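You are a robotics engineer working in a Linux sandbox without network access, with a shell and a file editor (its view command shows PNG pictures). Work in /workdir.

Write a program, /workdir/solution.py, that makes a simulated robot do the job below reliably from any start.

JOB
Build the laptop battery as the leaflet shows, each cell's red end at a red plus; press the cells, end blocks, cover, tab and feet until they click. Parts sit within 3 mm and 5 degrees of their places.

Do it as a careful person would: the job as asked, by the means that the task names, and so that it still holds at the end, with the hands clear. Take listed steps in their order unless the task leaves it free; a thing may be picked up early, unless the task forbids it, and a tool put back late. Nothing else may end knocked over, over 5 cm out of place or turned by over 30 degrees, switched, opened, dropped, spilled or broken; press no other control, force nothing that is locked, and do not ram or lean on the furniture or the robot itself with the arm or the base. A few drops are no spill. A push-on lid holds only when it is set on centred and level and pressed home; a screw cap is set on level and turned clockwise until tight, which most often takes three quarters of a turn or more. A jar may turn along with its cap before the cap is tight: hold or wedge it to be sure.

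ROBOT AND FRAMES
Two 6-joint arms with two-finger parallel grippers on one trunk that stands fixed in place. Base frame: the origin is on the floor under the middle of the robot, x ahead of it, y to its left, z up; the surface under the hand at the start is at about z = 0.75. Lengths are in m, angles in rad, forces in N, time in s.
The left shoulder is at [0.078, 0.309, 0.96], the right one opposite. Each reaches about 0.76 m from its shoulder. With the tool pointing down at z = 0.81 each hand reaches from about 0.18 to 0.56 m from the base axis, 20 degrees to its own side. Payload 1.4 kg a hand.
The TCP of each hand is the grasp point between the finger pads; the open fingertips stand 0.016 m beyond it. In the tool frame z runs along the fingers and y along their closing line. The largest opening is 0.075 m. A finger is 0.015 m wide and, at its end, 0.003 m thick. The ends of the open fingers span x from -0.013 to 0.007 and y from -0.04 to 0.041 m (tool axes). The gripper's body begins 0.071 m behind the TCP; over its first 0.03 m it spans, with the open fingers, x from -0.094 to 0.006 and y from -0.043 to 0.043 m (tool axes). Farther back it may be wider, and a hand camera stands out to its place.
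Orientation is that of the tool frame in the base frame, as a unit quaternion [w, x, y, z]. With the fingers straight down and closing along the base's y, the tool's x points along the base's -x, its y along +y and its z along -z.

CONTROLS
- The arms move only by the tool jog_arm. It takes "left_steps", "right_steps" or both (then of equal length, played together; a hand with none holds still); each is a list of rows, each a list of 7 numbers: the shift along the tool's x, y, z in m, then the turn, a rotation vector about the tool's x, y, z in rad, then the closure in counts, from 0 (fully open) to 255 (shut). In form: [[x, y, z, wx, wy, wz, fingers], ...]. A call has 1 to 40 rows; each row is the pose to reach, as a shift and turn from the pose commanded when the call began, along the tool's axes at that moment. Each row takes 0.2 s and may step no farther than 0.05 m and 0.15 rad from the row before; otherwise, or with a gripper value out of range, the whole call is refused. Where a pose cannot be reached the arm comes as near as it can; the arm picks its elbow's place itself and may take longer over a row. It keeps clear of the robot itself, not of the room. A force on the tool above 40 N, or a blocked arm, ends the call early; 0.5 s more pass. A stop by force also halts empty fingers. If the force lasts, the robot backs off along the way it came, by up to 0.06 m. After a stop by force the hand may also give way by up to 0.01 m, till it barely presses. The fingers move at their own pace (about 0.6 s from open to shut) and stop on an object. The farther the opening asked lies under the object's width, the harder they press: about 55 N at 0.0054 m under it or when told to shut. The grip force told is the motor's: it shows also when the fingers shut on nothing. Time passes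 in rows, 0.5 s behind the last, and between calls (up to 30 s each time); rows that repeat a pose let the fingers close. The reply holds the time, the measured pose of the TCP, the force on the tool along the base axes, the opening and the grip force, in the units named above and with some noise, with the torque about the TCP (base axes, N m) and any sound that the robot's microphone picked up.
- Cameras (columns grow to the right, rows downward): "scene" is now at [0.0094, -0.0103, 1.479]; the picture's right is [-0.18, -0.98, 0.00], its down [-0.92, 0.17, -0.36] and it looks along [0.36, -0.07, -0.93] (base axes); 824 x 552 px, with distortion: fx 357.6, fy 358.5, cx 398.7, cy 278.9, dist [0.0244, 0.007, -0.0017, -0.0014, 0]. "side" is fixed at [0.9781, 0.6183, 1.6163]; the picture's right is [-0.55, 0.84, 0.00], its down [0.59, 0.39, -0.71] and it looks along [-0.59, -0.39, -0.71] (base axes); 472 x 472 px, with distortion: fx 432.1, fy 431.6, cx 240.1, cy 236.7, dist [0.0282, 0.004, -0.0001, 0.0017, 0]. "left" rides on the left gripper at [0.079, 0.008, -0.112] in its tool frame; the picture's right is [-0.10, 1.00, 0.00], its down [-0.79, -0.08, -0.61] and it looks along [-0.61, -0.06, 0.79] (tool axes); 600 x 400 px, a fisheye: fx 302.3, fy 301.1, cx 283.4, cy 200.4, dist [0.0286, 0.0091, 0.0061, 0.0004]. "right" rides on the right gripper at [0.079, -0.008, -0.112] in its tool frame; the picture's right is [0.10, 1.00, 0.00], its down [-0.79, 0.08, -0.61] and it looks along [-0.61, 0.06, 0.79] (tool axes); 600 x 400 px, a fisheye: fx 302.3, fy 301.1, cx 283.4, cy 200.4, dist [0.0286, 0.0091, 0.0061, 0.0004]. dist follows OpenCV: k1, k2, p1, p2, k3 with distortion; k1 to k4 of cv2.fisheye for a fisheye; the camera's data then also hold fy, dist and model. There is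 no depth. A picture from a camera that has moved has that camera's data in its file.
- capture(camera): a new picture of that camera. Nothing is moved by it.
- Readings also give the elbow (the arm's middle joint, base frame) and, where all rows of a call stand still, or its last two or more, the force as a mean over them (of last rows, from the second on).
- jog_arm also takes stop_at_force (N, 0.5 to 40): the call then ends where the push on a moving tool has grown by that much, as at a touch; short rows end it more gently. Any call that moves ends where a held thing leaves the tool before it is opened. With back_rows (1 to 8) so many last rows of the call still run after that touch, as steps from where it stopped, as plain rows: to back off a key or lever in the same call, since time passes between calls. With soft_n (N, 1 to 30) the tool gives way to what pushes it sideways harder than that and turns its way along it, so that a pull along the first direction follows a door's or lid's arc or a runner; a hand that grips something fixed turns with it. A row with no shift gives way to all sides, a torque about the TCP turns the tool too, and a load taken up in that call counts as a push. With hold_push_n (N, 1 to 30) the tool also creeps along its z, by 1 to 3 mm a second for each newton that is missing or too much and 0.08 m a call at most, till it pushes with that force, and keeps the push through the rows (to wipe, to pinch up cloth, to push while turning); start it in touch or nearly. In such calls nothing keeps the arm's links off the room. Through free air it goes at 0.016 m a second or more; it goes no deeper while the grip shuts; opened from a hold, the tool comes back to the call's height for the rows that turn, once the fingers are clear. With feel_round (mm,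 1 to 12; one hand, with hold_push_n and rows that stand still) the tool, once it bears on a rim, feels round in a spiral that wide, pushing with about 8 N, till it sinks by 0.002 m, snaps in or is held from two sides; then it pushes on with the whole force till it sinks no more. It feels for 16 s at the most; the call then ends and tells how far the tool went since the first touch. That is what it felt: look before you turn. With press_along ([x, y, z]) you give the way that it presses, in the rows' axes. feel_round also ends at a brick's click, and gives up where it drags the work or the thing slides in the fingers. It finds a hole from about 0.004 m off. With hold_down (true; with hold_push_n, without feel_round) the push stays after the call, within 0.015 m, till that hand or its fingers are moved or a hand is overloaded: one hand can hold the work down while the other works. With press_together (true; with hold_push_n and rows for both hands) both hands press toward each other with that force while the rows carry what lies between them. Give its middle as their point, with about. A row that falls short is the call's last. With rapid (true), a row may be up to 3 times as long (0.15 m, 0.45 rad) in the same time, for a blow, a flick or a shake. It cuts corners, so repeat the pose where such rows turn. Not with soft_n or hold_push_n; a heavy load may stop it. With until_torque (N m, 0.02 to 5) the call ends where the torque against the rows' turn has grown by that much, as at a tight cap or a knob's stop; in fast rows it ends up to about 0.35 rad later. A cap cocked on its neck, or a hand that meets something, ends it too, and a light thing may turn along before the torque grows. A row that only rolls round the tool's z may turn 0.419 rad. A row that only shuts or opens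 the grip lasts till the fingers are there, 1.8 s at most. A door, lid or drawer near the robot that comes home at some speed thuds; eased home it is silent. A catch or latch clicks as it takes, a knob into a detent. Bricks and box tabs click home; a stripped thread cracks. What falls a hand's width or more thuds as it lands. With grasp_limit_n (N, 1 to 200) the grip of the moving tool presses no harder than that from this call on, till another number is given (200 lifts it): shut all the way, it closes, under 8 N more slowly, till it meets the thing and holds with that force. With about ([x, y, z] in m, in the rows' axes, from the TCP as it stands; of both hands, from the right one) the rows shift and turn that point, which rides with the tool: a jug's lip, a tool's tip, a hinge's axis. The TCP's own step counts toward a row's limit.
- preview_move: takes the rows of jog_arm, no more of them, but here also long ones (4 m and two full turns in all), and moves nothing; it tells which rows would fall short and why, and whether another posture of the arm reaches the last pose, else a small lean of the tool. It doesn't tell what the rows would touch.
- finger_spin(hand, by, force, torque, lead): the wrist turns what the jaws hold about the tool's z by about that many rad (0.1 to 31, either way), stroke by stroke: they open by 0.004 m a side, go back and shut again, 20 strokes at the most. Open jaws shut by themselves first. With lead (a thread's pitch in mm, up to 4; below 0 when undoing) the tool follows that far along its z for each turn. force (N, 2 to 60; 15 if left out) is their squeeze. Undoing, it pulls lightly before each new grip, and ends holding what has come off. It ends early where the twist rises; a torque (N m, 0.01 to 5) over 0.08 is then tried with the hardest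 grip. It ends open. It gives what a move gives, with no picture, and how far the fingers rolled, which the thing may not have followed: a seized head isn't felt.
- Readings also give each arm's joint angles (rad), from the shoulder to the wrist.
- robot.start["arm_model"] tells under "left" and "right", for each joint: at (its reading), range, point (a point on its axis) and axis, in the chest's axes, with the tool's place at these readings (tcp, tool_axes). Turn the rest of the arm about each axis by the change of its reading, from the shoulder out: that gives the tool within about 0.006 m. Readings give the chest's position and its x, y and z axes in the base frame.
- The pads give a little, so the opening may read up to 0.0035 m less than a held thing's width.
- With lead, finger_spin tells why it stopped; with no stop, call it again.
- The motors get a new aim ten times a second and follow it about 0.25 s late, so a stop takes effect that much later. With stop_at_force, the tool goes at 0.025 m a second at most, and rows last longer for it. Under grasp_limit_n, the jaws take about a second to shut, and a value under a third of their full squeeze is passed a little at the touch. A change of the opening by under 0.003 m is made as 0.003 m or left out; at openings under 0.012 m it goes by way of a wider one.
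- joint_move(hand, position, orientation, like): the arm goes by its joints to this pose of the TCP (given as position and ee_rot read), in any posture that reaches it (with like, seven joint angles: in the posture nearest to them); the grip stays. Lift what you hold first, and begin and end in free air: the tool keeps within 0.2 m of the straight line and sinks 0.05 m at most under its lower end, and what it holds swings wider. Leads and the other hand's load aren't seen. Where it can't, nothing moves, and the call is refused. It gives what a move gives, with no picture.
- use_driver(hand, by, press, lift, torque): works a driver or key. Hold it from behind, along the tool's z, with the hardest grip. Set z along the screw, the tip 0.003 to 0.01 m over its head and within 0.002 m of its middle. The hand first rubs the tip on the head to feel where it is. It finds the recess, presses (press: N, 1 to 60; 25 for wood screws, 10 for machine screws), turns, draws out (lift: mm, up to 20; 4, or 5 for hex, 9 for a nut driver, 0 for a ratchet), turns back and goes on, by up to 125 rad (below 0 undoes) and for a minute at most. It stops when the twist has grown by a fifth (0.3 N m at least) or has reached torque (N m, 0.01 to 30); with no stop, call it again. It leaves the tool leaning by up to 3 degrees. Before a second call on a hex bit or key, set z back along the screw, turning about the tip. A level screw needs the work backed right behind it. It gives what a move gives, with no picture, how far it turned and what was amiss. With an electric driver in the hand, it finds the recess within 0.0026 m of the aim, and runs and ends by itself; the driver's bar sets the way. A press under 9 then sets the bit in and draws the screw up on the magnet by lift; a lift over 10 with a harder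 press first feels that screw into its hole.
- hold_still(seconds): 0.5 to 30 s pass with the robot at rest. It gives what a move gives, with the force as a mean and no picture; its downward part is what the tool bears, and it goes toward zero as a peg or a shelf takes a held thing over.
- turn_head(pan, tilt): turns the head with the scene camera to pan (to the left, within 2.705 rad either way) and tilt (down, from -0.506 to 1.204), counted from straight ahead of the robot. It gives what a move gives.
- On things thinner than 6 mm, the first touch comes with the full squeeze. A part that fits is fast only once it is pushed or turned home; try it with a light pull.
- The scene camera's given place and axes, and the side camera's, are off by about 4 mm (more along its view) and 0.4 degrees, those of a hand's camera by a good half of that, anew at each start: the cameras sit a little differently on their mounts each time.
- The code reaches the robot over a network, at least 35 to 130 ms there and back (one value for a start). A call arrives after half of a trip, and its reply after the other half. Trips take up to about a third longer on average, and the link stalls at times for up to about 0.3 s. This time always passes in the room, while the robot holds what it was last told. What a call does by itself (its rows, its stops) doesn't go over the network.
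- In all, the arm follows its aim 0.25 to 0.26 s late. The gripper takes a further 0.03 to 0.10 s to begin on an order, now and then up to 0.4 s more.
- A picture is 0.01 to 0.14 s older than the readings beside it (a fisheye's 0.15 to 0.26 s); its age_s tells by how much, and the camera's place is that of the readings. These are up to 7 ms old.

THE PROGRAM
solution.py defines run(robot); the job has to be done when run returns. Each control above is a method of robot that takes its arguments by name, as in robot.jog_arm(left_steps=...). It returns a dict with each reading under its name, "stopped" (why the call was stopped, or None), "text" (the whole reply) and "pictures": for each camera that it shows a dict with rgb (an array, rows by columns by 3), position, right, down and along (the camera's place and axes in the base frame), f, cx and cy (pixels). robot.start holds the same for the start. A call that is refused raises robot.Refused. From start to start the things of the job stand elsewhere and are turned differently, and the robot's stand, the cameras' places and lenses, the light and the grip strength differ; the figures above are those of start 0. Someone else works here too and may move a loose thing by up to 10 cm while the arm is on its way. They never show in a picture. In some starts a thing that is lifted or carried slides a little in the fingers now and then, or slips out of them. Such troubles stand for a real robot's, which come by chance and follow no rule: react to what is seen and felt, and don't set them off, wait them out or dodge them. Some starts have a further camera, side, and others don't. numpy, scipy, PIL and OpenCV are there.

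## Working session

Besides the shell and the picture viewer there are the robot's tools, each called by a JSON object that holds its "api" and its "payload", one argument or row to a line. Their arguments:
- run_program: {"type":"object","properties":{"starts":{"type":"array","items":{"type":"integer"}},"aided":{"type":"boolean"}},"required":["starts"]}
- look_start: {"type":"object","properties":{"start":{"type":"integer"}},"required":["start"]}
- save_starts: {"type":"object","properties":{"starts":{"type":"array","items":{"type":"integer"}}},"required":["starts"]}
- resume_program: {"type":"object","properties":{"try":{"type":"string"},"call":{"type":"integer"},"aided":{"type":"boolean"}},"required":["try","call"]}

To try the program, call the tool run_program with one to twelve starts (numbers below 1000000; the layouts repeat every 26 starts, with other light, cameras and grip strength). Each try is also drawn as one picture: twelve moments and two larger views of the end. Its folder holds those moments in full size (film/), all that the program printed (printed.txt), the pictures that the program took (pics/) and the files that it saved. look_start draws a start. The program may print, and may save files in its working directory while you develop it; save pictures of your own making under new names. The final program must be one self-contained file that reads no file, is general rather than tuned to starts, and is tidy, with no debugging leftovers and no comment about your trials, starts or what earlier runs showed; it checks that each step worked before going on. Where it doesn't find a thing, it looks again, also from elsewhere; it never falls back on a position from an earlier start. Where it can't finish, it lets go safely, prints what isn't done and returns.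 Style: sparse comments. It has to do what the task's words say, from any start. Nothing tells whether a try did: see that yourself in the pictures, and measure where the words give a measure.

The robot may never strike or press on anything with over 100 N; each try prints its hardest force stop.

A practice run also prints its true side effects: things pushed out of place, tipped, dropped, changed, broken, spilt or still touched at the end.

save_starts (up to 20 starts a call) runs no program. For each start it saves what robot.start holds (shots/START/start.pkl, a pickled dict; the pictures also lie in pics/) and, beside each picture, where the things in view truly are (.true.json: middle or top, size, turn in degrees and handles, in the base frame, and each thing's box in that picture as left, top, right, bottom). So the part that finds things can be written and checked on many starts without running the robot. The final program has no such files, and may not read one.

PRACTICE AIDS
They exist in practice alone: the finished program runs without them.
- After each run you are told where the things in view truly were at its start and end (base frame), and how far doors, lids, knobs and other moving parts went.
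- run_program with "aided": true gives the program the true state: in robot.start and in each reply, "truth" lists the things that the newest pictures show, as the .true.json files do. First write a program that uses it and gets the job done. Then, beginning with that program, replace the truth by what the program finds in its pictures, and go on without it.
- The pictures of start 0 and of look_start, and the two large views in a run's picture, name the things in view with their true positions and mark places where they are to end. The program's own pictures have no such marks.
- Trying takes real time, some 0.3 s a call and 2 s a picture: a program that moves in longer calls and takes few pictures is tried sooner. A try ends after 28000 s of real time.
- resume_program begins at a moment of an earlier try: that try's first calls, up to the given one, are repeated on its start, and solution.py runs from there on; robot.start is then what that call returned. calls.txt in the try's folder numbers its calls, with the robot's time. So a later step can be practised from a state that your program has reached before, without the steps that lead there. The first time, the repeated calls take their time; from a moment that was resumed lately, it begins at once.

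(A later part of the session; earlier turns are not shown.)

```bash
cd /workdir && cat src/55_find.py src/80_scene.py
```

```text
# ---------------------------------------------------------------- finding the parts

GLARE, EDGE_WORTH = 50.0, 4.0


def find_mat(view):
    """The work frame in the base frame, roughly, from the mat's blue rectangle."""
    grid = np.stack([*np.meshgrid(np.arange(-750, 750, 5), np.arange(-450, 450, 5)), np.zeros((180, 300))], -1)
    found = []
    for yaw in np.arange(-135, -44, 2) * DEG:
        frame = pose((500, 0, MAT_HEIGHT), EZ * yaw)
        rgb, seen = view.sample(view.project(apply(frame, grid)))
        blue = np.clip((rgb[..., 2] - rgb[..., 0]) / (rgb.mean(2) + 40), 0, 0.25) * seen
        inner, outer = (cv2.boxFilter(blue, -1, size, normalize=False) for size in ((129, 43), (141, 55)))
        score = 2 * inner - outer
        found.append((score.max(), frame @ pose(grid.reshape(-1, 3)[score.argmax()] - EY * np.mean(MAT_Y))))
    return max(found, key=lambda item: item[0])[1]


def mismatch(tones, expected, light_slack, fading=0.0):
    """How unlike the expected tones are; gloss and blur may fade a colour by the given share."""
    miss, hue = (tones - expected) * np.float32([1 / light_slack, 10, 18]), expected * np.float32([0, 10, 18]) * fading
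    strength = np.sum(hue ** 2, -1)
    colour_miss = np.sum(miss[..., 1:] ** 2, -1) - np.sum(miss * hue, -1) ** 2 / (1 + 1.07 * strength)
    return np.log1p((miss[..., 0] ** 2 + colour_miss / (1 + 0.07 * strength)) / 2)


def creases(rgb):
    """The structure tensor (xx, xy, yy), scaled to about one on the crest of each clear edge."""
    gx, gy = (cv2.Sobel(rgb, -1, *order, scale=1 / 8) for order in ((1, 0), (0, 1)))
    tensor = np.stack([np.mean(product, 2) for product in (gx * gx, 2 * gx * gy, gy * gy)], -1)
    crest = cv2.dilate(tensor[..., 0] + tensor[..., 2], np.ones((5, 5), np.uint8))
    return tensor / (crest + (0.5 + 0.02 * rgb.mean(2)) ** 2)[..., None]


def on_bench(points):
    """Whether a part can lie there: on the table and not among the laptops or under the leaflet."""
    flat = points.reshape(-1, 3) * (1, 1, 0)
    free = np.min([solid.distance(flat) for solid in CLUTTER], 0) > 3
    return (free & (flat[:, 0] < TABLE_RIGHT) & (flat[:, 1] > TABLE_FRONT) & (flat[:, 1] < 185)).reshape(points.shape[:-1])


def resting(size, R, xy, tipped):
    """Poses of a box, turned by R and put down at xy: on the mat, on the table, or tipped over the mat's edge."""
    half = np.abs(R) @ size / 2
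    beyond = xy @ OUTWARD[:, :2].T - MAT_EDGES
    out, beyond = OUTWARD[beyond.argmax(1)], beyond.max(1)
    reach = np.sum(np.abs(out) * half, 1)
    angle = np.arcsin(-TABLE / np.maximum(beyond + reach, -TABLE))
    stable = (beyond + half[:, 2] * np.tan(angle) > -1) & (half[:, 2] * np.tan(angle) < reach + 1) & (beyond < reach)
    corners = (np.array([*itertools.product(MAT_X, MAT_Y)]) - xy[:, None]) @ R[:, :2]
    apart = np.any(np.maximum(corners.min(1), -corners.max(1)) > size / 2 - 2, 1)
    tipped = stable & ~apart & (tipped | ((beyond > 1) & (beyond < reach - 2)))
    tip = Rotation.from_rotvec(np.cross(EZ, out) * (angle * tipped)[:, None])
    arm = beyond[:, None] * out + half * EZ
    T = np.tile(np.eye(4), (len(R), 1, 1))
    T[:, :3, :3] = tip.as_matrix() @ R
    T[:, :3, 3] = np.c_[xy, TABLE * (~tipped & (beyond > 1))] - beyond[:, None] * out + tip.apply(arm)
    return T


class Chart:
    """A picture laid out on the mat's plane, with how unlike the bare bench each millimetre of it looks."""
    GRID = np.stack([*np.meshgrid(np.arange(-440, 450), np.arange(-215, 215)), np.zeros((430, 890))], -1)
    ORIGIN = GRID[0, 0, :2]
    ON_MAT = np.all(GRID @ OUTWARD.T < MAT_EDGES, -1)
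    BEHIND = GRID[:, 0, 1] > MAT_Y[1] - 2

    def __init__(self, view):
        self.view, self.eye, self.close = view, view.eye.copy(), view.eye[2] < 400
        rgb, self.seen = view.sample(view.project(self.GRID))
        sample = rgb[self.seen & self.ON_MAT & (rgb[..., 2] > 1.2 * rgb[..., 0])]
        if len(sample) > 300:
            rgb *= MAT / np.median(sample, 0)
        self.tones, self.creases = tone(rgb), creases(rgb)
        self.strange = np.minimum(*(mismatch(self.tones, tone(np.float32(colour)), 0.6) for colour in (MAT, WOOD)))
        self.even_light(self.seen & (self.strange < 0.6))
        rows = self.tones[self.BEHIND]
        usual = ndimage.median_filter(rows[:, ::5], size=(1, 21, 1)).repeat(5, 1)
        usual = np.clip(usual, np.float32([0, -0.6, -0.03]), np.float32([9, 0.55, 0.16]))
        self.strange[self.BEHIND] = np.minimum(self.strange[self.BEHIND], mismatch(rows, usual, 0.25))
        self.strange, self.clear = np.minimum(self.strange, 2.3), self.seen

    def even_light(self, bare):
        excess = (self.tones[..., 0] - tone(np.float32(MAT))[0]) * bare
        self.tones[..., 0] -= cv2.blur(excess, (121, 121)) / (cv2.blur(np.float32(bare), (121, 121)) + 0.02)

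    def pixels(self, points):
        sight = points - self.eye
        return self.eye[:2] - self.ORIGIN + sight[..., :2] * (self.eye[2] / np.maximum(-sight[..., 2:], 1))

    def leave_out(self, solids):
        clear = np.uint8(self.seen)
        for solid in solids:
            cv2.fillConvexPoly(clear, cv2.convexHull(np.int32(self.pixels(solid.corners).round())), 0)
        self.clear = cv2.erode(clear, np.ones((5, 5), np.uint8), borderValue=0) > 0

    def spots(self, kind):
        """The places with the most of the kind's colour."""
        looks = tone(np.float32([0.8 * kind.colour, 0.9 * kind.colour + GLARE]))
        unlike = np.minimum(*(mismatch(self.tones[::2, ::2], look, 0.3, 0.3) for look in looks))
        gain = np.clip(self.strange[::2, ::2] - unlike, -0.1, 2) * self.clear[::2, ::2]
        gain = cv2.GaussianBlur(gain, (0, 0), np.sqrt(kind.size[0] * kind.size[1]) / 8)
        peaks = (gain > 0.05) & (gain == ndimage.maximum_filter(gain, 13))
        places = self.GRID[::2, ::2][peaks][np.argsort(-gain[peaks])]
        places += (self.eye - places) * 5 / self.eye[2]
        return list(places[on_bench(places)])

    def cells(self, points):
        """The index into the chart of where the points show."""
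        return tuple(np.int32(np.clip(self.pixels(points).round(), 0, np.array(self.seen.shape[::-1]) - 1)).T[::-1])

    def marking(self, kind, T):
        """How clearly the kind's marks show where the pose puts them, from 0 to 1, and the area that tells."""
        points, normals = apply(T, kind.points), kind.normals @ T[:3, :3].T
        area = np.maximum(normals @ unit(self.eye - T[:3, 3]) - 0.2, 0) * kind.areas * self.seen[self.cells(points)]
        plain, marked = (area > 0) & ~kind.marked, (area > 0) & kind.marked
        if not marked.any() or not plain.any():
            return 0.0, 0.0
        bare = tone(kind.colour * shade(normals))
        odd = self.tones[self.cells(points)] - bare
        alike = plain & (np.max(normals @ normals[marked].T, 1) > 0.9)
        odd, expected = (odd - np.median(odd[alike if alike.any() else plain], 0))[marked], (tone(kind.colours * shade(normals)) - bare)[marked]
        return np.average(np.sum(odd * expected, 1) / np.sum(expected ** 2, 1), weights=area[marked]), area[marked].sum()

    def colour_evidence(self, kind, poses, visible=True):
        """For each pose, how much of the area that the part would cover looks like it, and that area."""
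        R, shifts = poses[:, :3, :3].transpose(0, 2, 1), poses[:, None, :3, 3]
        normals, sight = kind.normals @ R, unit(self.eye - shifts)
        area = np.sum(normals * sight, -1) * kind.areas * visible
        glare = GLARE * np.sum(normals * unit(sight - self.view.T[:3, 2]), -1, keepdims=True) ** 16
        trial, point = np.nonzero(area > 0)
        at = self.cells((kind.points @ R + shifts)[trial, point])
        expected = tone(np.float32(0.95 * kind.colours[point] * shade(normals[trial, point]) + glare[trial, point]))
        gain = np.clip(self.strange[at] - mismatch(self.tones[at], expected, 0.2, 0.3), -2, 2.5) / 2
        area = area[trial, point] * self.clear[at]
        return np.bincount(trial, gain * area, len(poses)), np.bincount(trial, area, len(poses))

    def evidence(self, kind, poses, visible=True):
        score, area = self.colour_evidence(kind, poses, visible)
        return score + (self.edge_evidence(kind.hull, poses) if self.close and kind is not CELL else 0), area

    def shows(self, kind, T, visible=True):
        (colour,), (area,) = self.colour_evidence(kind, T[None], visible)
        area = max(area, np.sum(kind.areas * visible) / 20 + kind.areas.sum() / 20)
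        return colour > 0.1 * area and self.evidence(kind, T[None], visible)[0][0] > 0.3 * area

    def edge_evidence(self, hull, poses):
        R, shifts = poses[:, :3, :3], poses[:, None, :3, 3]
        facing = ((self.eye - shifts) @ R)[:, 0] @ hull.normals.T + hull.offsets
        trial, edge = np.nonzero(facing[:, hull.edges[:, 2:]].max(2) > 0.08 * norm(self.eye - shifts))
        ends = self.pixels(hull.corners @ R.transpose(0, 2, 1) + shifts)[trial[:, None], hull.edges[edge, :2]]
        along = ends[:, 1] - ends[:, 0]
        pixels = np.float32(ends[:, :1] + np.linspace(0.07, 0.93, 8)[:, None] * along[:, None])
        x, y = unit(along).T
        response = np.sum(cv2.remap(self.creases, pixels, None, cv2.INTER_LINEAR) * np.c_[y * y, -x * y, x * x][:, None], 2)
        clear = cv2.remap(np.uint8(self.clear), pixels, None, cv2.INTER_NEAREST)
        return np.bincount(trial, EDGE_WORTH * norm(along) * np.mean((response - 0.25) * clear, 1), len(poses))


def search_resting(kind, charts, place, face, tipped):
    """The best pose at rest near the place with that axis upright, by annealing."""
    rng, count = np.random.default_rng(0), 300
    lying = pose(turn=np.cross(np.eye(3)[face], EZ) * np.pi / 2)[:3, :3]
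    scale = np.array([kind.size.max() / 6 + 2] * 2 + [0.6])
    state = np.c_[place[:2] + scale[:2] * rng.standard_normal((count, 2)), rng.uniform(0, 2 * np.pi, count)]
    for heat in np.geomspace(0.6, 0.02, 12):
        poses = resting(kind.size, Rotation.from_rotvec(state[:, 2:] * EZ).as_matrix() @ lying, state[:, :2], tipped)
        score, area = np.mean([chart.evidence(kind, poses) for chart in charts], 0)
        order = np.argsort(-score - 1e5 * on_bench(poses[:, :3, 3]))
        fresh = state[order[rng.integers(16, size=110)]] + heat * scale * rng.standard_normal((110, 3))
        fresh[:25, 2] += np.pi
        state = np.r_[state[order[:10]], fresh]
    return Fit(poses[order[0]], None, score[order[0]], area[order[0]] + 1)


def search_propped(kind, charts, start):
    """The best pose near the start for a part that lies on other things."""
    rng, poses = np.random.default_rng(0), start[None]
    for heat in np.geomspace(1, 0.03, 18):
        steps = heat * rng.standard_normal((120, 6)) * (7, 7, 7, 0.35, 0.35, 0.35)
        poses = np.array([*poses, *(nudged(poses[rng.integers(len(poses))], step) for step in steps)])
        score, area = np.mean([chart.evidence(kind, poses) for chart in charts], 0)
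        lowest = poses[:, 2, 3] - np.abs(poses[:, 2, :3]) @ kind.size / 2
        order = np.argsort(area * np.maximum(np.abs(lowest - 10) - 14, 0) / 20 - score)[:12]
        poses = poses[order]
    return Fit(poses[0], None, score[order[0]], area[order[0]] + 1)


def ways_to_lie(kind, charts, place):
    faces = [2] if kind in (CELL, COVER) else [2, np.argmin(kind.size[:2])]
    at_edge = abs(np.max(place @ OUTWARD.T - MAT_EDGES)) < kind.size.max() / 2
    return [search_resting(kind, charts, place, face, tipped) for face in faces for tipped in {False, at_edge}]


def locate(kind, charts, place):
    return max(ways_to_lie(kind, charts, place), key=lambda fit: fit.score)


def right_way_up(part, T):
    """The pose or its flip: whichever the marks bear out, else the one whose top faces as presumed."""
    def marking(T):
        strength, area = np.array([chart.marking(part.kind, T) for chart in part.charts] + [(0.15 + 0.01 * T[:3, 2] @ part.top, 1.0)]).T
        return np.average(strength, weights=area)
    return max((T, T @ turned(EX, np.pi)), key=marking)


def find_parts(chart, wanted, known, doubted):
    """(kind, pose) of as many of the wanted kinds as show; of two claims on a place the stronger wins."""
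    wanted, found = list(wanted), []
    for least in (0.5,) if chart.close else (0.45, 0.3, 0.15, 0.02):
        chart.leave_out(known + [kind.hull.moved(T) for kind, T in found])
        claims = [(kind, locate(kind, [chart], place)) for kind in dict.fromkeys(wanted)
                  if not (kind is FOOT and GAUGE in wanted and least > 0.2)
                  for place in [p for p in chart.spots(kind) if not doubted(kind, p)][:wanted.count(kind) + 1 + (least < 0.2)]]
        for kind, fit in sorted(claims, key=lambda claim: -claim[1].score):
            taken = clearance(apply(fit.T, 0.6 * kind.points), [other.hull.moved(T) for other, T in found]) < 0
            if kind in wanted and not taken and fit.score > least * max(fit.count, kind.areas.sum() / 5):
                wanted.remove(kind)
                found.append((kind, fit.T))
    return found


# ---------------------------------------------------------------- keeping track of the bench

SWEEP = [(x, y, 0) for x in (340, 220, 90, -40, -180, -300) for y in (50, -120)]
SHELL_HANDLES = np.array([(100 * s, 29.5 * t, 4) for s, t in SIDES] + [(134.2, 0, 4), (-134.2, 0, 4)])
SHELL_NORMALS = np.array([t * EY for _, t in SIDES] + [EX, -EX])


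def sliding(shift, turn_deg):
    """The covariance of something that stays flat on its support."""
    return spread((shift, shift, shift / 20), (turn_deg / 20, turn_deg / 20, turn_deg))


def align_widely(view, model, T, others):
    """The fit near the pose, unless one farther off is clearly better."""
    near = far = align(view, model, T, spread(1, 0.4), others)
    for size in (2, 1):
        far = align(view, model, far.T, spread((3, 4, 2), (3, 1, 1.5)) * size ** 2, others)
    return far if far.score > near.score + 0.05 else near


class Scene:
    """What lies where, as the cameras show it. One arm works at a time while the other is parked."""

    def __init__(self, robot):
        self.robot, self.arms = robot, [Arm(robot, side) for side in ("right", "left")]
        self.table, *fittings = bench_solids()
        self.bench = Body(fittings, np.eye(4), np.zeros((6, 6)))
        self.battery = Body(shell_solids(), np.eye(4), sliding(0.5, 0.2))
        self.wanted, self.parts, self.doubts, self.blocked = [seat.kind for seat in SEATS], [], [], []

    @property
    def fixed(self):
        return [self.table] + CLUTTER + self.bench.solids + self.battery.solids

    @property
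    def landmarks(self):
        """The fixed things that could be mistaken for parts."""
        return [solid for solid in self.bench.solids if solid.colour == CREAM] + self.battery.solids + [LEAFLET]

    @property
    def free_height(self):
        return 14 + max(22, *(solid.corners[:, 2].max() for solid in self.battery.solids + self.loose()))

    def loose(self, but=None):
        return [part.hull for part in self.parts if part is not but]

    def park(self, but=None):
        for arm in self.arms:
            if arm is not but and not arm.parked:
                arm.cruise(arm.ready, self.free_height + 10)
                arm.swing(arm.parking)
                arm.parked = True

    def reach(self, arm, T):
        """Brings the tool to a pose from above."""
        self.park(arm)
        if arm.parked:
            arm.swing(arm.ready)
        arm.parked, rise = False, max(self.free_height - arm.lowest(T), 0)
        arm.cruise(arm.joints_for(raised(T, rise * (rise > 4))), self.free_height)
        if rise > 4:
            arm.go(T, 10)

    def head_view(self):
        """The head camera's view, placed by the mat and the shell, and the work frame in the base frame."""
        self.park()
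        picture = self.robot.capture(camera="scene")["pictures"]["scene"]
        view = View(picture, told_pose(picture))
        frame = find_mat(view)
        view.T = inv(frame) @ view.T
        fit = align(view, self.bench.model + self.battery.solids, np.eye(4), spread(6, (0.4, 0.4, 1.5)), [self.table])
        view.T, frame = inv(fit.T) @ view.T, frame @ fit.T
        view.hide([PLATFORM.moved(inv(frame))], 3)
        note("head view", fit.score, view=view)
        if fit.score < 0.2:
            raise Trouble("the mat is not in sight")
        return view, pose((*frame[:2, 3], MAT_HEIGHT), EZ * np.arctan2(frame[1, 0], frame[0, 0]))

    def get_bearings(self, pan):
        for arm in self.arms:
            arm.swing(arm.parking)
            arm.parked = True
        self.robot.turn_head(pan=pan, tilt=1.05)
        view, frame = self.head_view()
        self.parts = []
        self.adopt(Chart(view), self.wanted)
        for arm in self.arms:
            arm.calibration = Calibration(arm.chain, frame)
        for arm in self.arms[::-1]:
            view = self.calibrate(arm)
        self.check_polarity(view)

    def calibrate(self, arm):
        self.park(arm)
        for i, (x, y, z, twist, lean) in enumerate(((170, -70, 85, 0, -10), (170, -50, 70, -55, 0), (110, -30, 65, 40, 10))):
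            T, cost = arm.pointing(np.array([x * arm.chain.sign, y, z]), (0, 0, 0), twist * arm.chain.sign, lean)
            if np.isfinite(cost):
                self.reach(arm, T)
                view = self.look(arm, first=i == 0)
        return view

    def check_polarity(self, view):
        """Turns the plan round if the red pluses lie at the other end of the bays."""
        marks = apply(self.battery.T, [[(x + side, y, FLOOR) for x, y in BAYS] for side in (24, -24)])
        rgb, seen = view.sample(view.project(marks))
        plus, minus = np.sum(tone(rgb)[..., 1] * seen.all(0), 1)
        note("polarity", plus, minus, seen.all(0).sum())
        if minus > plus + 1:
            self.battery.T = self.battery.T @ turned(EZ, np.pi)

    def look(self, arm, first=False):
        """A hand camera's view; the bench and the battery in it correct the arm's calibration."""
        view = arm.picture()
        if first:
            arm.mount = arm.fit_mount(view)
            view.T = arm.tool @ arm.mount
        before = arm.tool  # dbg
        rest = [self.table] + CLUTTER + self.loose() + arm.held_solids
        self.battery.cov = self.battery.cov + sliding(0.15, 0.05)
        arm.relocate(view, self.bench.solids, self.battery.solids, rest)
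        fits = []  # dbg
        for body, other in itertools.permutations((self.bench, self.battery)):
            arm.register(view, body, other.solids + rest)
            fits.append(arm.last_fit)  # dbg
        note("look", arm.side[0], *(f"{f.score:.2f}/{f.count}" for f in fits), offset(arm.tool, before), view=view)
        return view

    def aim(self, place, in_tool, twists=(0,), **posture):
        """The arm that best puts a point of its tool on the place, and its pose."""
        options = [(arm, *arm.pointing(place, in_tool, twist, **posture), twist) for arm in self.arms for twist in twists]
        arm, T, cost, _ = min(options, key=lambda option: option[2] + 0.6 * option[0].parked + abs(option[3]) / 150)
        if not np.isfinite(cost):
            raise Trouble("a place is out of reach")
        return arm, T

    def look_at(self, place, in_tool, twists=(0, -50, 50, -90, 90), **posture):
        arm, T = self.aim(np.r_[max(place[0], -275), place[1:]], in_tool, twists, **posture)
        arm.opening = OPEN
        self.reach(arm, raised(T, max(self.free_height - arm.lowest(T), 0)))
        return self.look(arm)

    def doubted(self, kind, place):
        return any(kind is other and norm(place[:2] - there[:2]) < 12 for other, there in self.doubts)

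    def adopt(self, chart, kinds):
        """Adds such parts as the chart shows; they may displace small pale guesses that no close look has borne out."""
        sure = [part.hull for part in self.parts if part.sure or part.kind in kinds or part.kind not in (FOOT, GAUGE)]
        for kind, T in find_parts(chart, kinds, self.landmarks + sure, self.doubted):
            self.parts.append(Part(kind, T))
            note("found", kind.name, T, truth=kind)

    def survey(self):
        """Lists the parts anew with the head camera, except those that a close look has borne out."""
        chart = Chart(self.head_view()[0])
        self.parts, missing = [part for part in self.parts if part.sure], list(self.wanted)
        for part in self.parts + [arm.load for arm in self.arms if arm.load]:
            missing.remove(part.kind)
        self.adopt(chart, missing)

    def search(self, kind):
        """Looks for a part with the head camera, then with the hand cameras all over the bench."""
        if sum(other is kind for other, _ in self.doubts) < 4:
            self.survey()
        for place in SWEEP:
            if not self.count(kind):
                self.adopt(Chart(self.look_at(np.array(place), (-10, 0, 120))), [kind])
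        if not self.count(kind):
            self.doubts = []
            raise Trouble(f"no {kind.name} is to be seen")

    def count(self, kind):
        return sum(part.kind is kind for part in self.parts)

    def on_battery(self, part, margin=-2):
        return clearance(apply(part.T, part.kind.points) * (1, 1, 0), [cuboid((*2 * SHELL_HALF, 50)).moved(self.battery.T)]) < margin

    def chart_of(self, part, view):
        chart = Chart(view)
        over_battery = self.on_battery(part, 8)
        apart = [other.hull for other in self.parts if other is not part and (other.sure or norm(other.place - part.place) > 12)]
        chart.leave_out(apart + ([] if over_battery else self.landmarks))
        return chart, over_battery

    def measure(self, part, view):
        """Finds how the part lies from this view and the earlier ones, and tells whether there is a trace of it."""
        kind = part.kind
        chart, over_battery = self.chart_of(part, view)
        part.charts.append(chart)
        fit = locate(kind, part.charts, part.place)
        propped = over_battery or part.mishaps > 1
        if propped:
            fit = max((search_propped(kind, part.charts, T) for T in (fit.T, part.T)), key=lambda fit: fit.score)
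        note("measure", kind.name, fit.score / fit.count, chart.shows(kind, fit.T), fit.T, truth=kind)
        part.sure = chart.shows(kind, fit.T) or propped and self.shows(chart, part, fit.T)
        if clearance(fit.T[None, :3, 3], self.battery.solids) < -3 or not (part.sure or fit.score > 0.2 * fit.count):
            return False
        part.T = right_way_up(part, fit.T)
        lengthwise = np.r_[part.T[:3, 0] * kind.size[0] / 50, 0, 0, 0]
        self.refine(part, view, (spread(1.5, 3) if propped else spread((1, 1, 0.3), (1, 1, 2))) + np.outer(lengthwise, lengthwise))
        return True

    def refine(self, part, view, cov):
        """Fits the part's edges near its pose, and tells whether it is there."""
        fit = align(view, part.model, part.T, cov, self.fixed + self.loose(part), 2.0)
        there = fit.score > 0.38 or fit.score > 0.2 and self.shows(self.chart_of(part, view)[0], part, fit.T)
        note("refine", part.kind.name, f"{fit.score:.2f}/{fit.count}", there, fit.T, truth=part.kind)
        if there and plausible(offset(fit.T, part.T), cov):
            part.T = fit.T
        return there

    def shows(self, chart, part, T):
        """Whether the part shows at that pose, so far as nothing hides it."""
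        sight = apply(T, part.kind.points) - chart.eye
        return chart.shows(part.kind, T, cast(self.fixed + self.loose(part), chart.eye, unit(sight))[0] > norm(sight) - 3)

    def inspect(self, part):
        """Measures a part from above, and from the side too unless it lies plainly flat. Forgets it if it is not there."""
        expected = part.place
        for _ in range(2):
            part.charts, place = [], part.place
            there = self.measure(part, self.look_at(place, (35, 0, 60)))
            if norm(part.place - place) < 15:
                break
        if there and (part.T[2, 2] < 0.99 or part.mishaps or not part.sure):
            there = self.measure(part, self.look_at(part.place, (0, 0, 55), (-45, 45)))
        if there and part.sure:
            self.parts = [other for other in self.parts if other.sure or part.hull.distance(other.place[None])[0] > 0]
            return True
        self.parts.remove(part)
        self.doubts.append((part.kind, expected))
        self.adopt(part.charts[0], [part.kind])
        return False

    @property
    def shell_home(self):
        return turned(EZ, np.pi * (self.battery.T[0, 0] < 0))

    def shell_astray(self, view):
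        """The shell's pose if it seems to ride on one of its brackets, else None."""
        fittings = [solid for solid in self.bench.model if solid.middle[2] > 0]
        rest = [self.table, *CLUTTER, *self.loose(), *(solid for solid in self.bench.model if solid not in fittings)]
        bench = align_widely(view, fittings, np.eye(4), self.battery.solids + rest)
        shell = align_widely(view, self.battery.model, self.battery.T, fittings + rest)
        T = inv(bench.T) @ shell.T
        shifts = apply(T, SHELL_HANDLES) - apply(self.shell_home, SHELL_HANDLES)
        note("shell", *(f"{fit.score:.2f}/{fit.count}" for fit in (bench, shell)), T)
        sure = min(bench.score, shell.score) > 0.35 and bench.count > 40 and shell.count > 250
        return T if sure and np.any(np.abs(shifts) > (4, 4, 3.5)) else None
```

```bash
cd /workdir && cat src/70_plan.py
```

```text
# ---------------------------------------------------------------- planning the grasps

class Seat:
    """A part's place in the battery and how it is eased into it.

    It rests `proud` above its place until it clicks. Each slide is an (x, y) offset from which the
    part is dragged to its place, and the height of its sole meanwhile, just under the rim.
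    """

    def __init__(self, name, kind, middle, proud, slides):
        self.name, self.kind, self.T, self.proud, self.slides = name, kind, pose(middle), proud, slides
        self.clicks = kind not in (BOARD, CUTOUT)
        self.most_cant = 27 if kind is CELL else 0 if self.clicks else 12
        self.dip = -5.0 if kind is COVER else 5.0 if kind in (CELL, BOARD) else (2.2, 3.0) if kind in (GAUGE, BLOCK) else 2.2
        self.drag = 4.0 if kind in (GAUGE, BLOCK, CELL) else 3.0
        self.weight = 3.0 if kind in (GAUGE, BLOCK) else 0.5 if kind is CELL else 1.5 * self.clicks
        self.keep, self.settle, self.light = 0.0, 2.5, (1.2, 0.5, 1)
        self.signs = [(1, 1), (1, -1)] * 2 if kind in (GAUGE, BLOCK) else [(1, 1), (-1, -1), (-1, 1), (1, -1)]
        self.slack = np.array([3, 5] if kind is CELL else [2, 2])
        self.posture = {"lean": 4, "facing": EY} if kind is CELL else {"lean": 10}
        turns = (1, 6, 1.5) if kind is CELL else np.degrees(np.minimum(2.5 / kind.size[[1, 0, 0]], 0.1))
        self.doubt = spread((1.5, 1.5, proud / 2 + 0.7), turns)
        self.ways = [self.T] if kind in (CELL, COVER) else [self.T, self.T @ turned(EZ, np.pi)]


COVER_TOP = COVER_RAISE + COVER_HEIGHT
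SEATS = [Seat("gauge", GAUGE, (-115.45, 0, 12.5), 1.5, [((2.5, 0), 12), ((0, 4), 9)]),
         Seat("contact block", BLOCK, (115.45, 0, 12.5), 1.5, [((-2.5, 0), 12), ((0, 4), 9)]),
         *(Seat(f"cell {i + 1}", CELL, (x, y, 12), 7, [((2.2, 0), 12.5)]) for i, (x, y) in enumerate(BAYS)),
         Seat("board", BOARD, (-30, 0, 12), 3, [((3, 1.5), 10.4)]),
         Seat("cutout", CUTOUT, (68, 0, 12), 3, [((2.5, 1.5), 9.9)]),
         Seat("cover", COVER, (0, 0, COVER_TOP - COVER_HEIGHT / 2), 1.5, [((2, 0), 13)]),
         *(Seat(name, kind, (x, y, COVER_TOP + kind.size[2] / 2), 1.4, [((2, 2.4), COVER_TOP + 0.9)])
           for name, kind, (x, y, _, _) in zip(("left foot", "right foot", "tab"), (FOOT, FOOT, TAB), CLIPS))]

# How far the fingertips stay above a part's underside when they close along its x or y.
TIP_HEIGHTS = {GAUGE: {0: 9.5, 1: 6.5}, BLOCK: {0: 9.5, 1: 6.5}, CELL: {0: 11.5, 1: 5.3}, BOARD: {1: 12}, CUTOUT: {0: 11.5, 1: 12},
               COVER: {1: 4.0}, FOOT: {0: 3.5, 1: 3.5}, TAB: {0: 3.2, 1: 3.2}}
PICK_GAP = 10.0
HAND_SLACK = 0.05 * np.maximum(norm(HAND_POINTS - FINGER_TIP * EZ) - 8, 0)


def hand_clearances(poses, widths, solids, enough=5.0):
    """How close the hand comes to the solids in each pose; its far parts are given more room."""
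    if len(poses) > 800:
        return np.concatenate([hand_clearances(poses[i:i + 800], widths[i:i + 800], solids) for i in range(0, len(poses), 800)])
    points = (hand_outline(widths) @ poses[:, :3, :3].transpose(0, 2, 1) + poses[:, None, :3, 3]).reshape(-1, 3)
    order = np.argsort(points[:, 2])
    points, least = points[order], np.full(len(poses), enough)
    for solid in solids:
        low, high = solid.corners.min(0) - 12, solid.corners.max(0) + 12
        x, y, _ = points[:np.searchsorted(points[:, 2], high[2])].T
        near = np.flatnonzero((x > low[0]) & (x < high[0]) & (y > low[1]) & (y < high[1]))
        trial, point = np.divmod(order[near], len(HAND_POINTS))
        np.minimum.at(least, trial, solid.distance(points[near]) - HAND_SLACK[point])
    return least


class Grasps:
    """Tool poses in a part's frame from which it can be set down turned by `lying`.

    Each also comes canted, one finger lower than the other: a cell does not mind, and a block rocks a little.
    """
    CANTS = np.array([0, -6, 6, -12, 12, -19, 19, -27, 27, -35, 35, -43, 43])

    def __init__(self, kind, lying=np.eye(4), rolling=False, lift=0.0):
        size, found = np.abs(lying[:3, :3]) @ kind.size, []
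        heights = TIP_HEIGHTS[kind] if lying[2, 2] > 0.5 else {axis: max(size[2] - 9, 3) for axis in (0, 1) if size[axis] < 60}
        for axis, sign in itertools.product(heights, (1, -1)):
            closing, along, length = sign * np.eye(3)[axis], np.eye(3)[1 - axis], size[1 - axis]
            shifts = np.array([0, -0.5, 0.5, -1, 1]) * (0.4 * length - 12) if length > 50 else [0]
            cants = np.array([turned(EX if kind is CELL else along, cant * DEG) for cant in self.CANTS])
            for lean, shift in itertools.product(np.arange(-72, 73, 4) if rolling else np.arange(-44, 45, 4), shifts):
                R = pose(turn=closing * lean * DEG)[:3, :3] @ np.c_[np.cross(EZ, closing), closing, -EZ]
                if rolling and abs(lean) > 29:
                    height = max(size[2] / 2 - 5, 3)
                    tips = along * (shift - np.sign(R[:, 2] @ along) * max(3 + 6 * abs(R[:, 0] @ along) - length / 2, 0))
                else:
                    height = min(heights[axis], size[2] - 5.5)
                    tips = along * (shift - R[:, 0] @ along * 6 * np.clip(-lean / 45, -1, 1))
                tips += EZ * (height - size[2] / 2 + 6 * abs(R[2, 0]))
                pivot = pose(EZ * height / 2 * (kind is not CELL))
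                cost = 0.6 * (lean / 35) ** 2 + 8 * (shift / length) ** 2 + 0.3 * max(7 + height - size[2], 0)
                found.append((inv(lying) @ pivot @ cants @ inv(pivot) @ pose(tips, R) @ pose(-(FINGER_TIP + lift) * EZ),
                              size[axis], cost + lift ** 2))
        self.kind, self.lying = kind, lying
        self.poses, self.widths, self.costs = (np.array(column) for column in zip(*found))

    def best(self, extra_costs, count):
        """The cheapest grasps once these costs are added."""
        few, costs = copy.copy(self), self.costs + extra_costs
        few.chosen = np.argsort(costs)[:min(count, np.isfinite(costs).sum())]
        few.poses, few.widths, few.costs = self.poses[few.chosen], self.widths[few.chosen], costs[few.chosen]
        return few

    def only(self, i, extra_cost=0.0):
        return self.best(np.where(np.arange(len(self.costs)) == i, extra_cost, np.inf), 1)

    def rate(self, arm, places, most_cant, gap=PICK_GAP, fixed=(), loose=(), ample=2.5, graze=0.0):
        """For each place of the part and each grasp the least cost, infinite if it is impossible, and the tool's pose."""
        cants = self.CANTS[np.abs(self.CANTS) <= most_cant]
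        tools = np.array(places)[:, None, None] @ self.poses[:, :len(cants)]
        above = tools.copy()
        above[..., :3, 3] += 45 * way_out(tools)
        costs = np.maximum(arm.strain_at(tools), arm.strain_at(above)) + (cants / (25 if self.kind is CELL else 11)) ** 2
        for solids, least, ample in ((fixed, -graze, ample), (loose, -4 - graze, 4)):
            possible = np.nonzero(np.isfinite(costs))
            if solids and len(possible[0]):
                room = hand_clearances(tools[possible], self.widths[possible[1]] + gap, solids)
                costs[possible] += np.where(room > least, 0.25 * np.maximum(np.resize(ample, len(self.widths))[possible[1]] - room, 0) ** 2, np.inf)
        return costs.min(2), np.take_along_axis(tools, costs.argmin(2)[..., None, None, None], 2)[:, :, 0]


class Move:
    """One carry: the tool's poses at both ends and the part's pose in the tool. A final move ends at the seat."""

    def __init__(self, cost, arm, grasp, gap, take, leave, final):
        self.cost, self.arm, self.grasp, self.width, self.gap, self.final = cost, arm, grasp, grasp.widths[0], gap, final
        self.hold, self.take, self.leave = inv(grasp.poses[0, 0]), take, leave


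def cheapest(moves):
    return min((move for move in moves if move and np.isfinite(move.cost)), key=lambda move: move.cost, default=None)


def with_up(axis):
    """The turn that lays a part down with one of its sides up."""
    return pose(turn=np.cross(axis, EZ) * np.pi / 2)


class Planner:
    """Finds the best way for a part to its seat: directly, or by way of free spots on the mat."""
    TIGHTNESS = ((0, PICK_GAP), (0, 6), (2, PICK_GAP), (2, 6), (3.5, 8))

    def __init__(self, scene, seat):
        self.arms, self.seat, self.kind, self.loose, self.blocked = scene.arms, seat, seat.kind, scene.loose, scene.blocked
        self.fixed = scene.fixed + [box(both(900), both(900), (-300, TABLE))]
        self.targets = [scene.battery.T @ raised(T, seat.proud) for T in seat.ways]
        self.at_seat = functools.cache(self.at_seat)

    def at_seat(self, arm, lift):
        grasps = Grasps(self.kind, lift=lift)
        ample = np.where(grasps.widths > 60, 0.5, 6) if self.kind is CELL else 2.5  # fingers beside a cell catch the shell's walls
        return grasps, *grasps.rate(arm, self.targets, self.seat.most_cant, 8 * self.seat.clicks, self.fixed, ample=ample)

    def ease(self, part):
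        """Ranks the parts that could fill the seat; one that lies astray on the battery comes first."""
        move = self.direct(part, 0, PICK_GAP)
        return (move.cost if move else 20) + 3 * part.detours - 100 * np.all(np.abs(part.place[:2]) < (140, 35))

    def direct(self, part, lift, gap):
        moves = []
        for arm in self.arms:
            every, seat_costs, leaves = self.at_seat(arm, lift)
            grasps = every.best(seat_costs.min(0), 200)
            if len(grasps.costs) and (self.kind is CELL or part.T[2, 2] > 0.4):
                (costs,), (takes,) = grasps.rate(arm, [part.T], 45, gap, self.fixed, self.loose())
                costs += grasps.costs + 0.5 * arm.parked
                i = costs.argmin()
                leave = leaves[seat_costs[:, grasps.chosen[i]].argmin(), grasps.chosen[i]]
                moves.append(Move(costs[i], arm, grasps.only(i), gap, takes[i], leave, True))
        return cheapest(moves)

    def spots(self, part, lying):
        """Free poses on the mat and what it costs to go on from them. Cells go best on the rails, where they cannot roll."""
        half = np.abs(lying[:3, :3]) @ self.kind.size / 2
        grid = itertools.product(np.arange(-270, 271, 45), (-115, -55, -10), np.arange(0, 360, 30))
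        spots = [(pose((x, y, half[2]), EZ * yaw * DEG) @ lying, 2.0 * (self.kind is CELL)) for x, y, yaw in grid]
        things = self.loose(part) + self.blocked + [solid for solid in self.fixed if solid.corners[:, 2].max() > 1]
        spots = [(T, cost) for T, cost in spots if clearance(apply(T, self.kind.points[::3]), things, 9) >= 9
                 and np.all(apply(T, 0.6 * self.kind.hull.corners) @ OUTWARD.T < MAT_EDGES - 8)]
        if self.kind is CELL:
            railed = [pose((x, y, half[2]), EZ * yaw) for x, y in RAILS for yaw in (0, np.pi)]
            spots += [(T, 0.0) for T in railed if clearance(apply(T, self.kind.points), self.loose(part), 12) >= 12]
        places, costs = np.array([T for T, _ in spots]).reshape(-1, 4, 4), np.array([cost for _, cost in spots])
        costs = costs + self.onward(places, lying, self.loose(part)) + norm(places[:, :3, 3] - part.place) / 500
        return places, costs + 2.5 + 2 * part.detours

    def onward(self, places, lying, loose):
        upright = lying[2, 2] > 0.5
        least = (14.0 if upright else 28.0) + np.abs(places[:, 0, 3]) / 100
        for arm in self.arms:
            if upright:
                every, seat_costs, _ = self.at_seat(arm, 0)
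                grasps = every.best(seat_costs.min(0), 30)
            else:
                every = Grasps(self.kind, rolling=True)
                grasps = every.best(np.where(np.abs(every.poses[:, 0, :3, 2] @ lying[2, :3] + 0.74) < 0.05, 8.0, np.inf), 12)
            least = np.minimum(least, np.min(grasps.rate(arm, places, 0, PICK_GAP, self.fixed, loose)[0] + grasps.costs, 1, initial=np.inf))
        return least

    def lyings(self, part):
        """How the part may be put down next: it can be rolled by a quarter turn at a time."""
        up = part.T[2, :3]
        if self.kind is CELL or up[2] > 0.6:
            return [np.eye(4)]
        if up[2] < -0.8:
            return [with_up(sign * np.eye(3)[np.argmin(self.kind.size[:2])]) for sign in (1, -1)]
        axis = np.argmax(np.abs(up[:2]))
        return [with_up(np.sign(up[axis]) * np.eye(3)[axis])] + [np.eye(4)] * bool(up[2] > -0.5)

    def detour(self, part, lying, places, place_costs, lift, gap, graze=0.0):
        moves, every = [], Grasps(self.kind, lying, True, lift)
        for arm in self.arms if len(places) else []:
            (costs,), (takes,) = every.rate(arm, [part.T], 45, gap, self.fixed, self.loose(), graze=graze)
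            for i in every.best(costs, 30).chosen:
                grasp = every.only(i, costs[i] + 0.5 * arm.parked)
                if not cheapest(moves) or grasp.costs[0] + place_costs.min() < cheapest(moves).cost:
                    cost, leave = self.set_down(arm, grasp, places, place_costs, self.loose(part))
                    moves.append(Move(cost, arm, grasp, gap, takes[i], leave, False))
        return cheapest(moves)

    def set_down(self, arm, grasp, places, place_costs, loose):
        """The least cost with one grasp, and the tool's pose. The part may be let go on an edge, to fall flat."""
        closing, up = grasp.poses[0, 0, :3, 1], grasp.lying[2, :3]
        length, height = np.abs([np.cross(closing, up), up]) @ self.kind.size
        tilts = np.array([0, -0.17, 0.17, -0.35, 0.35, -0.55, 0.55]) * np.arctan2(length, height) if length < 50 else [0]
        targets = np.concatenate([raised(places @ turned(closing, a), (length * abs(np.sin(a)) - height * (1 - np.cos(a))) / 2
                                         * (self.kind is not CELL)) for a in tilts])
        base = np.concatenate([place_costs + grasp.costs[0] + 8 * a ** 2 for a in tilts])
        lowest = np.min((targets @ grasp.poses[0, 0])[:, 2] @ np.c_[HAND_POINTS, np.ones(len(HAND_POINTS))].T - HAND_SLACK, 1)
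        short = np.argsort(np.where(lowest > 0.5, base + grasp.rate(arm, targets, 0)[0][:, 0], np.inf))[:60]
        costs, leaves = grasp.rate(arm, targets[short], 0, PICK_GAP, self.fixed + loose)
        costs = costs[:, 0] + base[short]
        return costs.min(), leaves[costs.argmin(), 0]

    def aside(self, part, move):
        """The tool's pose at which to get rid of a part that is already in the hand."""
        places, costs = self.spots(part, move.grasp.lying)
        cost, leave = self.set_down(move.arm, move.grasp, places, costs, self.loose()) if len(places) else (np.inf, None)
        return leave if np.isfinite(cost) else move.take

    def move(self, part):
        """The cheapest next move; the fingers open less, reach less deep or graze things only where they have to."""
        best, stations = None, None
        for lift, gap in self.TIGHTNESS:
            best = cheapest([best, self.direct(part, lift, gap)])
            if best and best.cost < 3.2 + 2 * part.detours + lift ** 2:
                break
            stations = stations or [(lying, *self.spots(part, lying)) for lying in self.lyings(part)]
            best = cheapest([best, *(self.detour(part, *station, lift, gap) for station in stations)])
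        for graze in (2, 4):
            best = best or cheapest(self.detour(part, *stations[0], lift, 7, graze) for lift in (1, 2.5))
        return best
```

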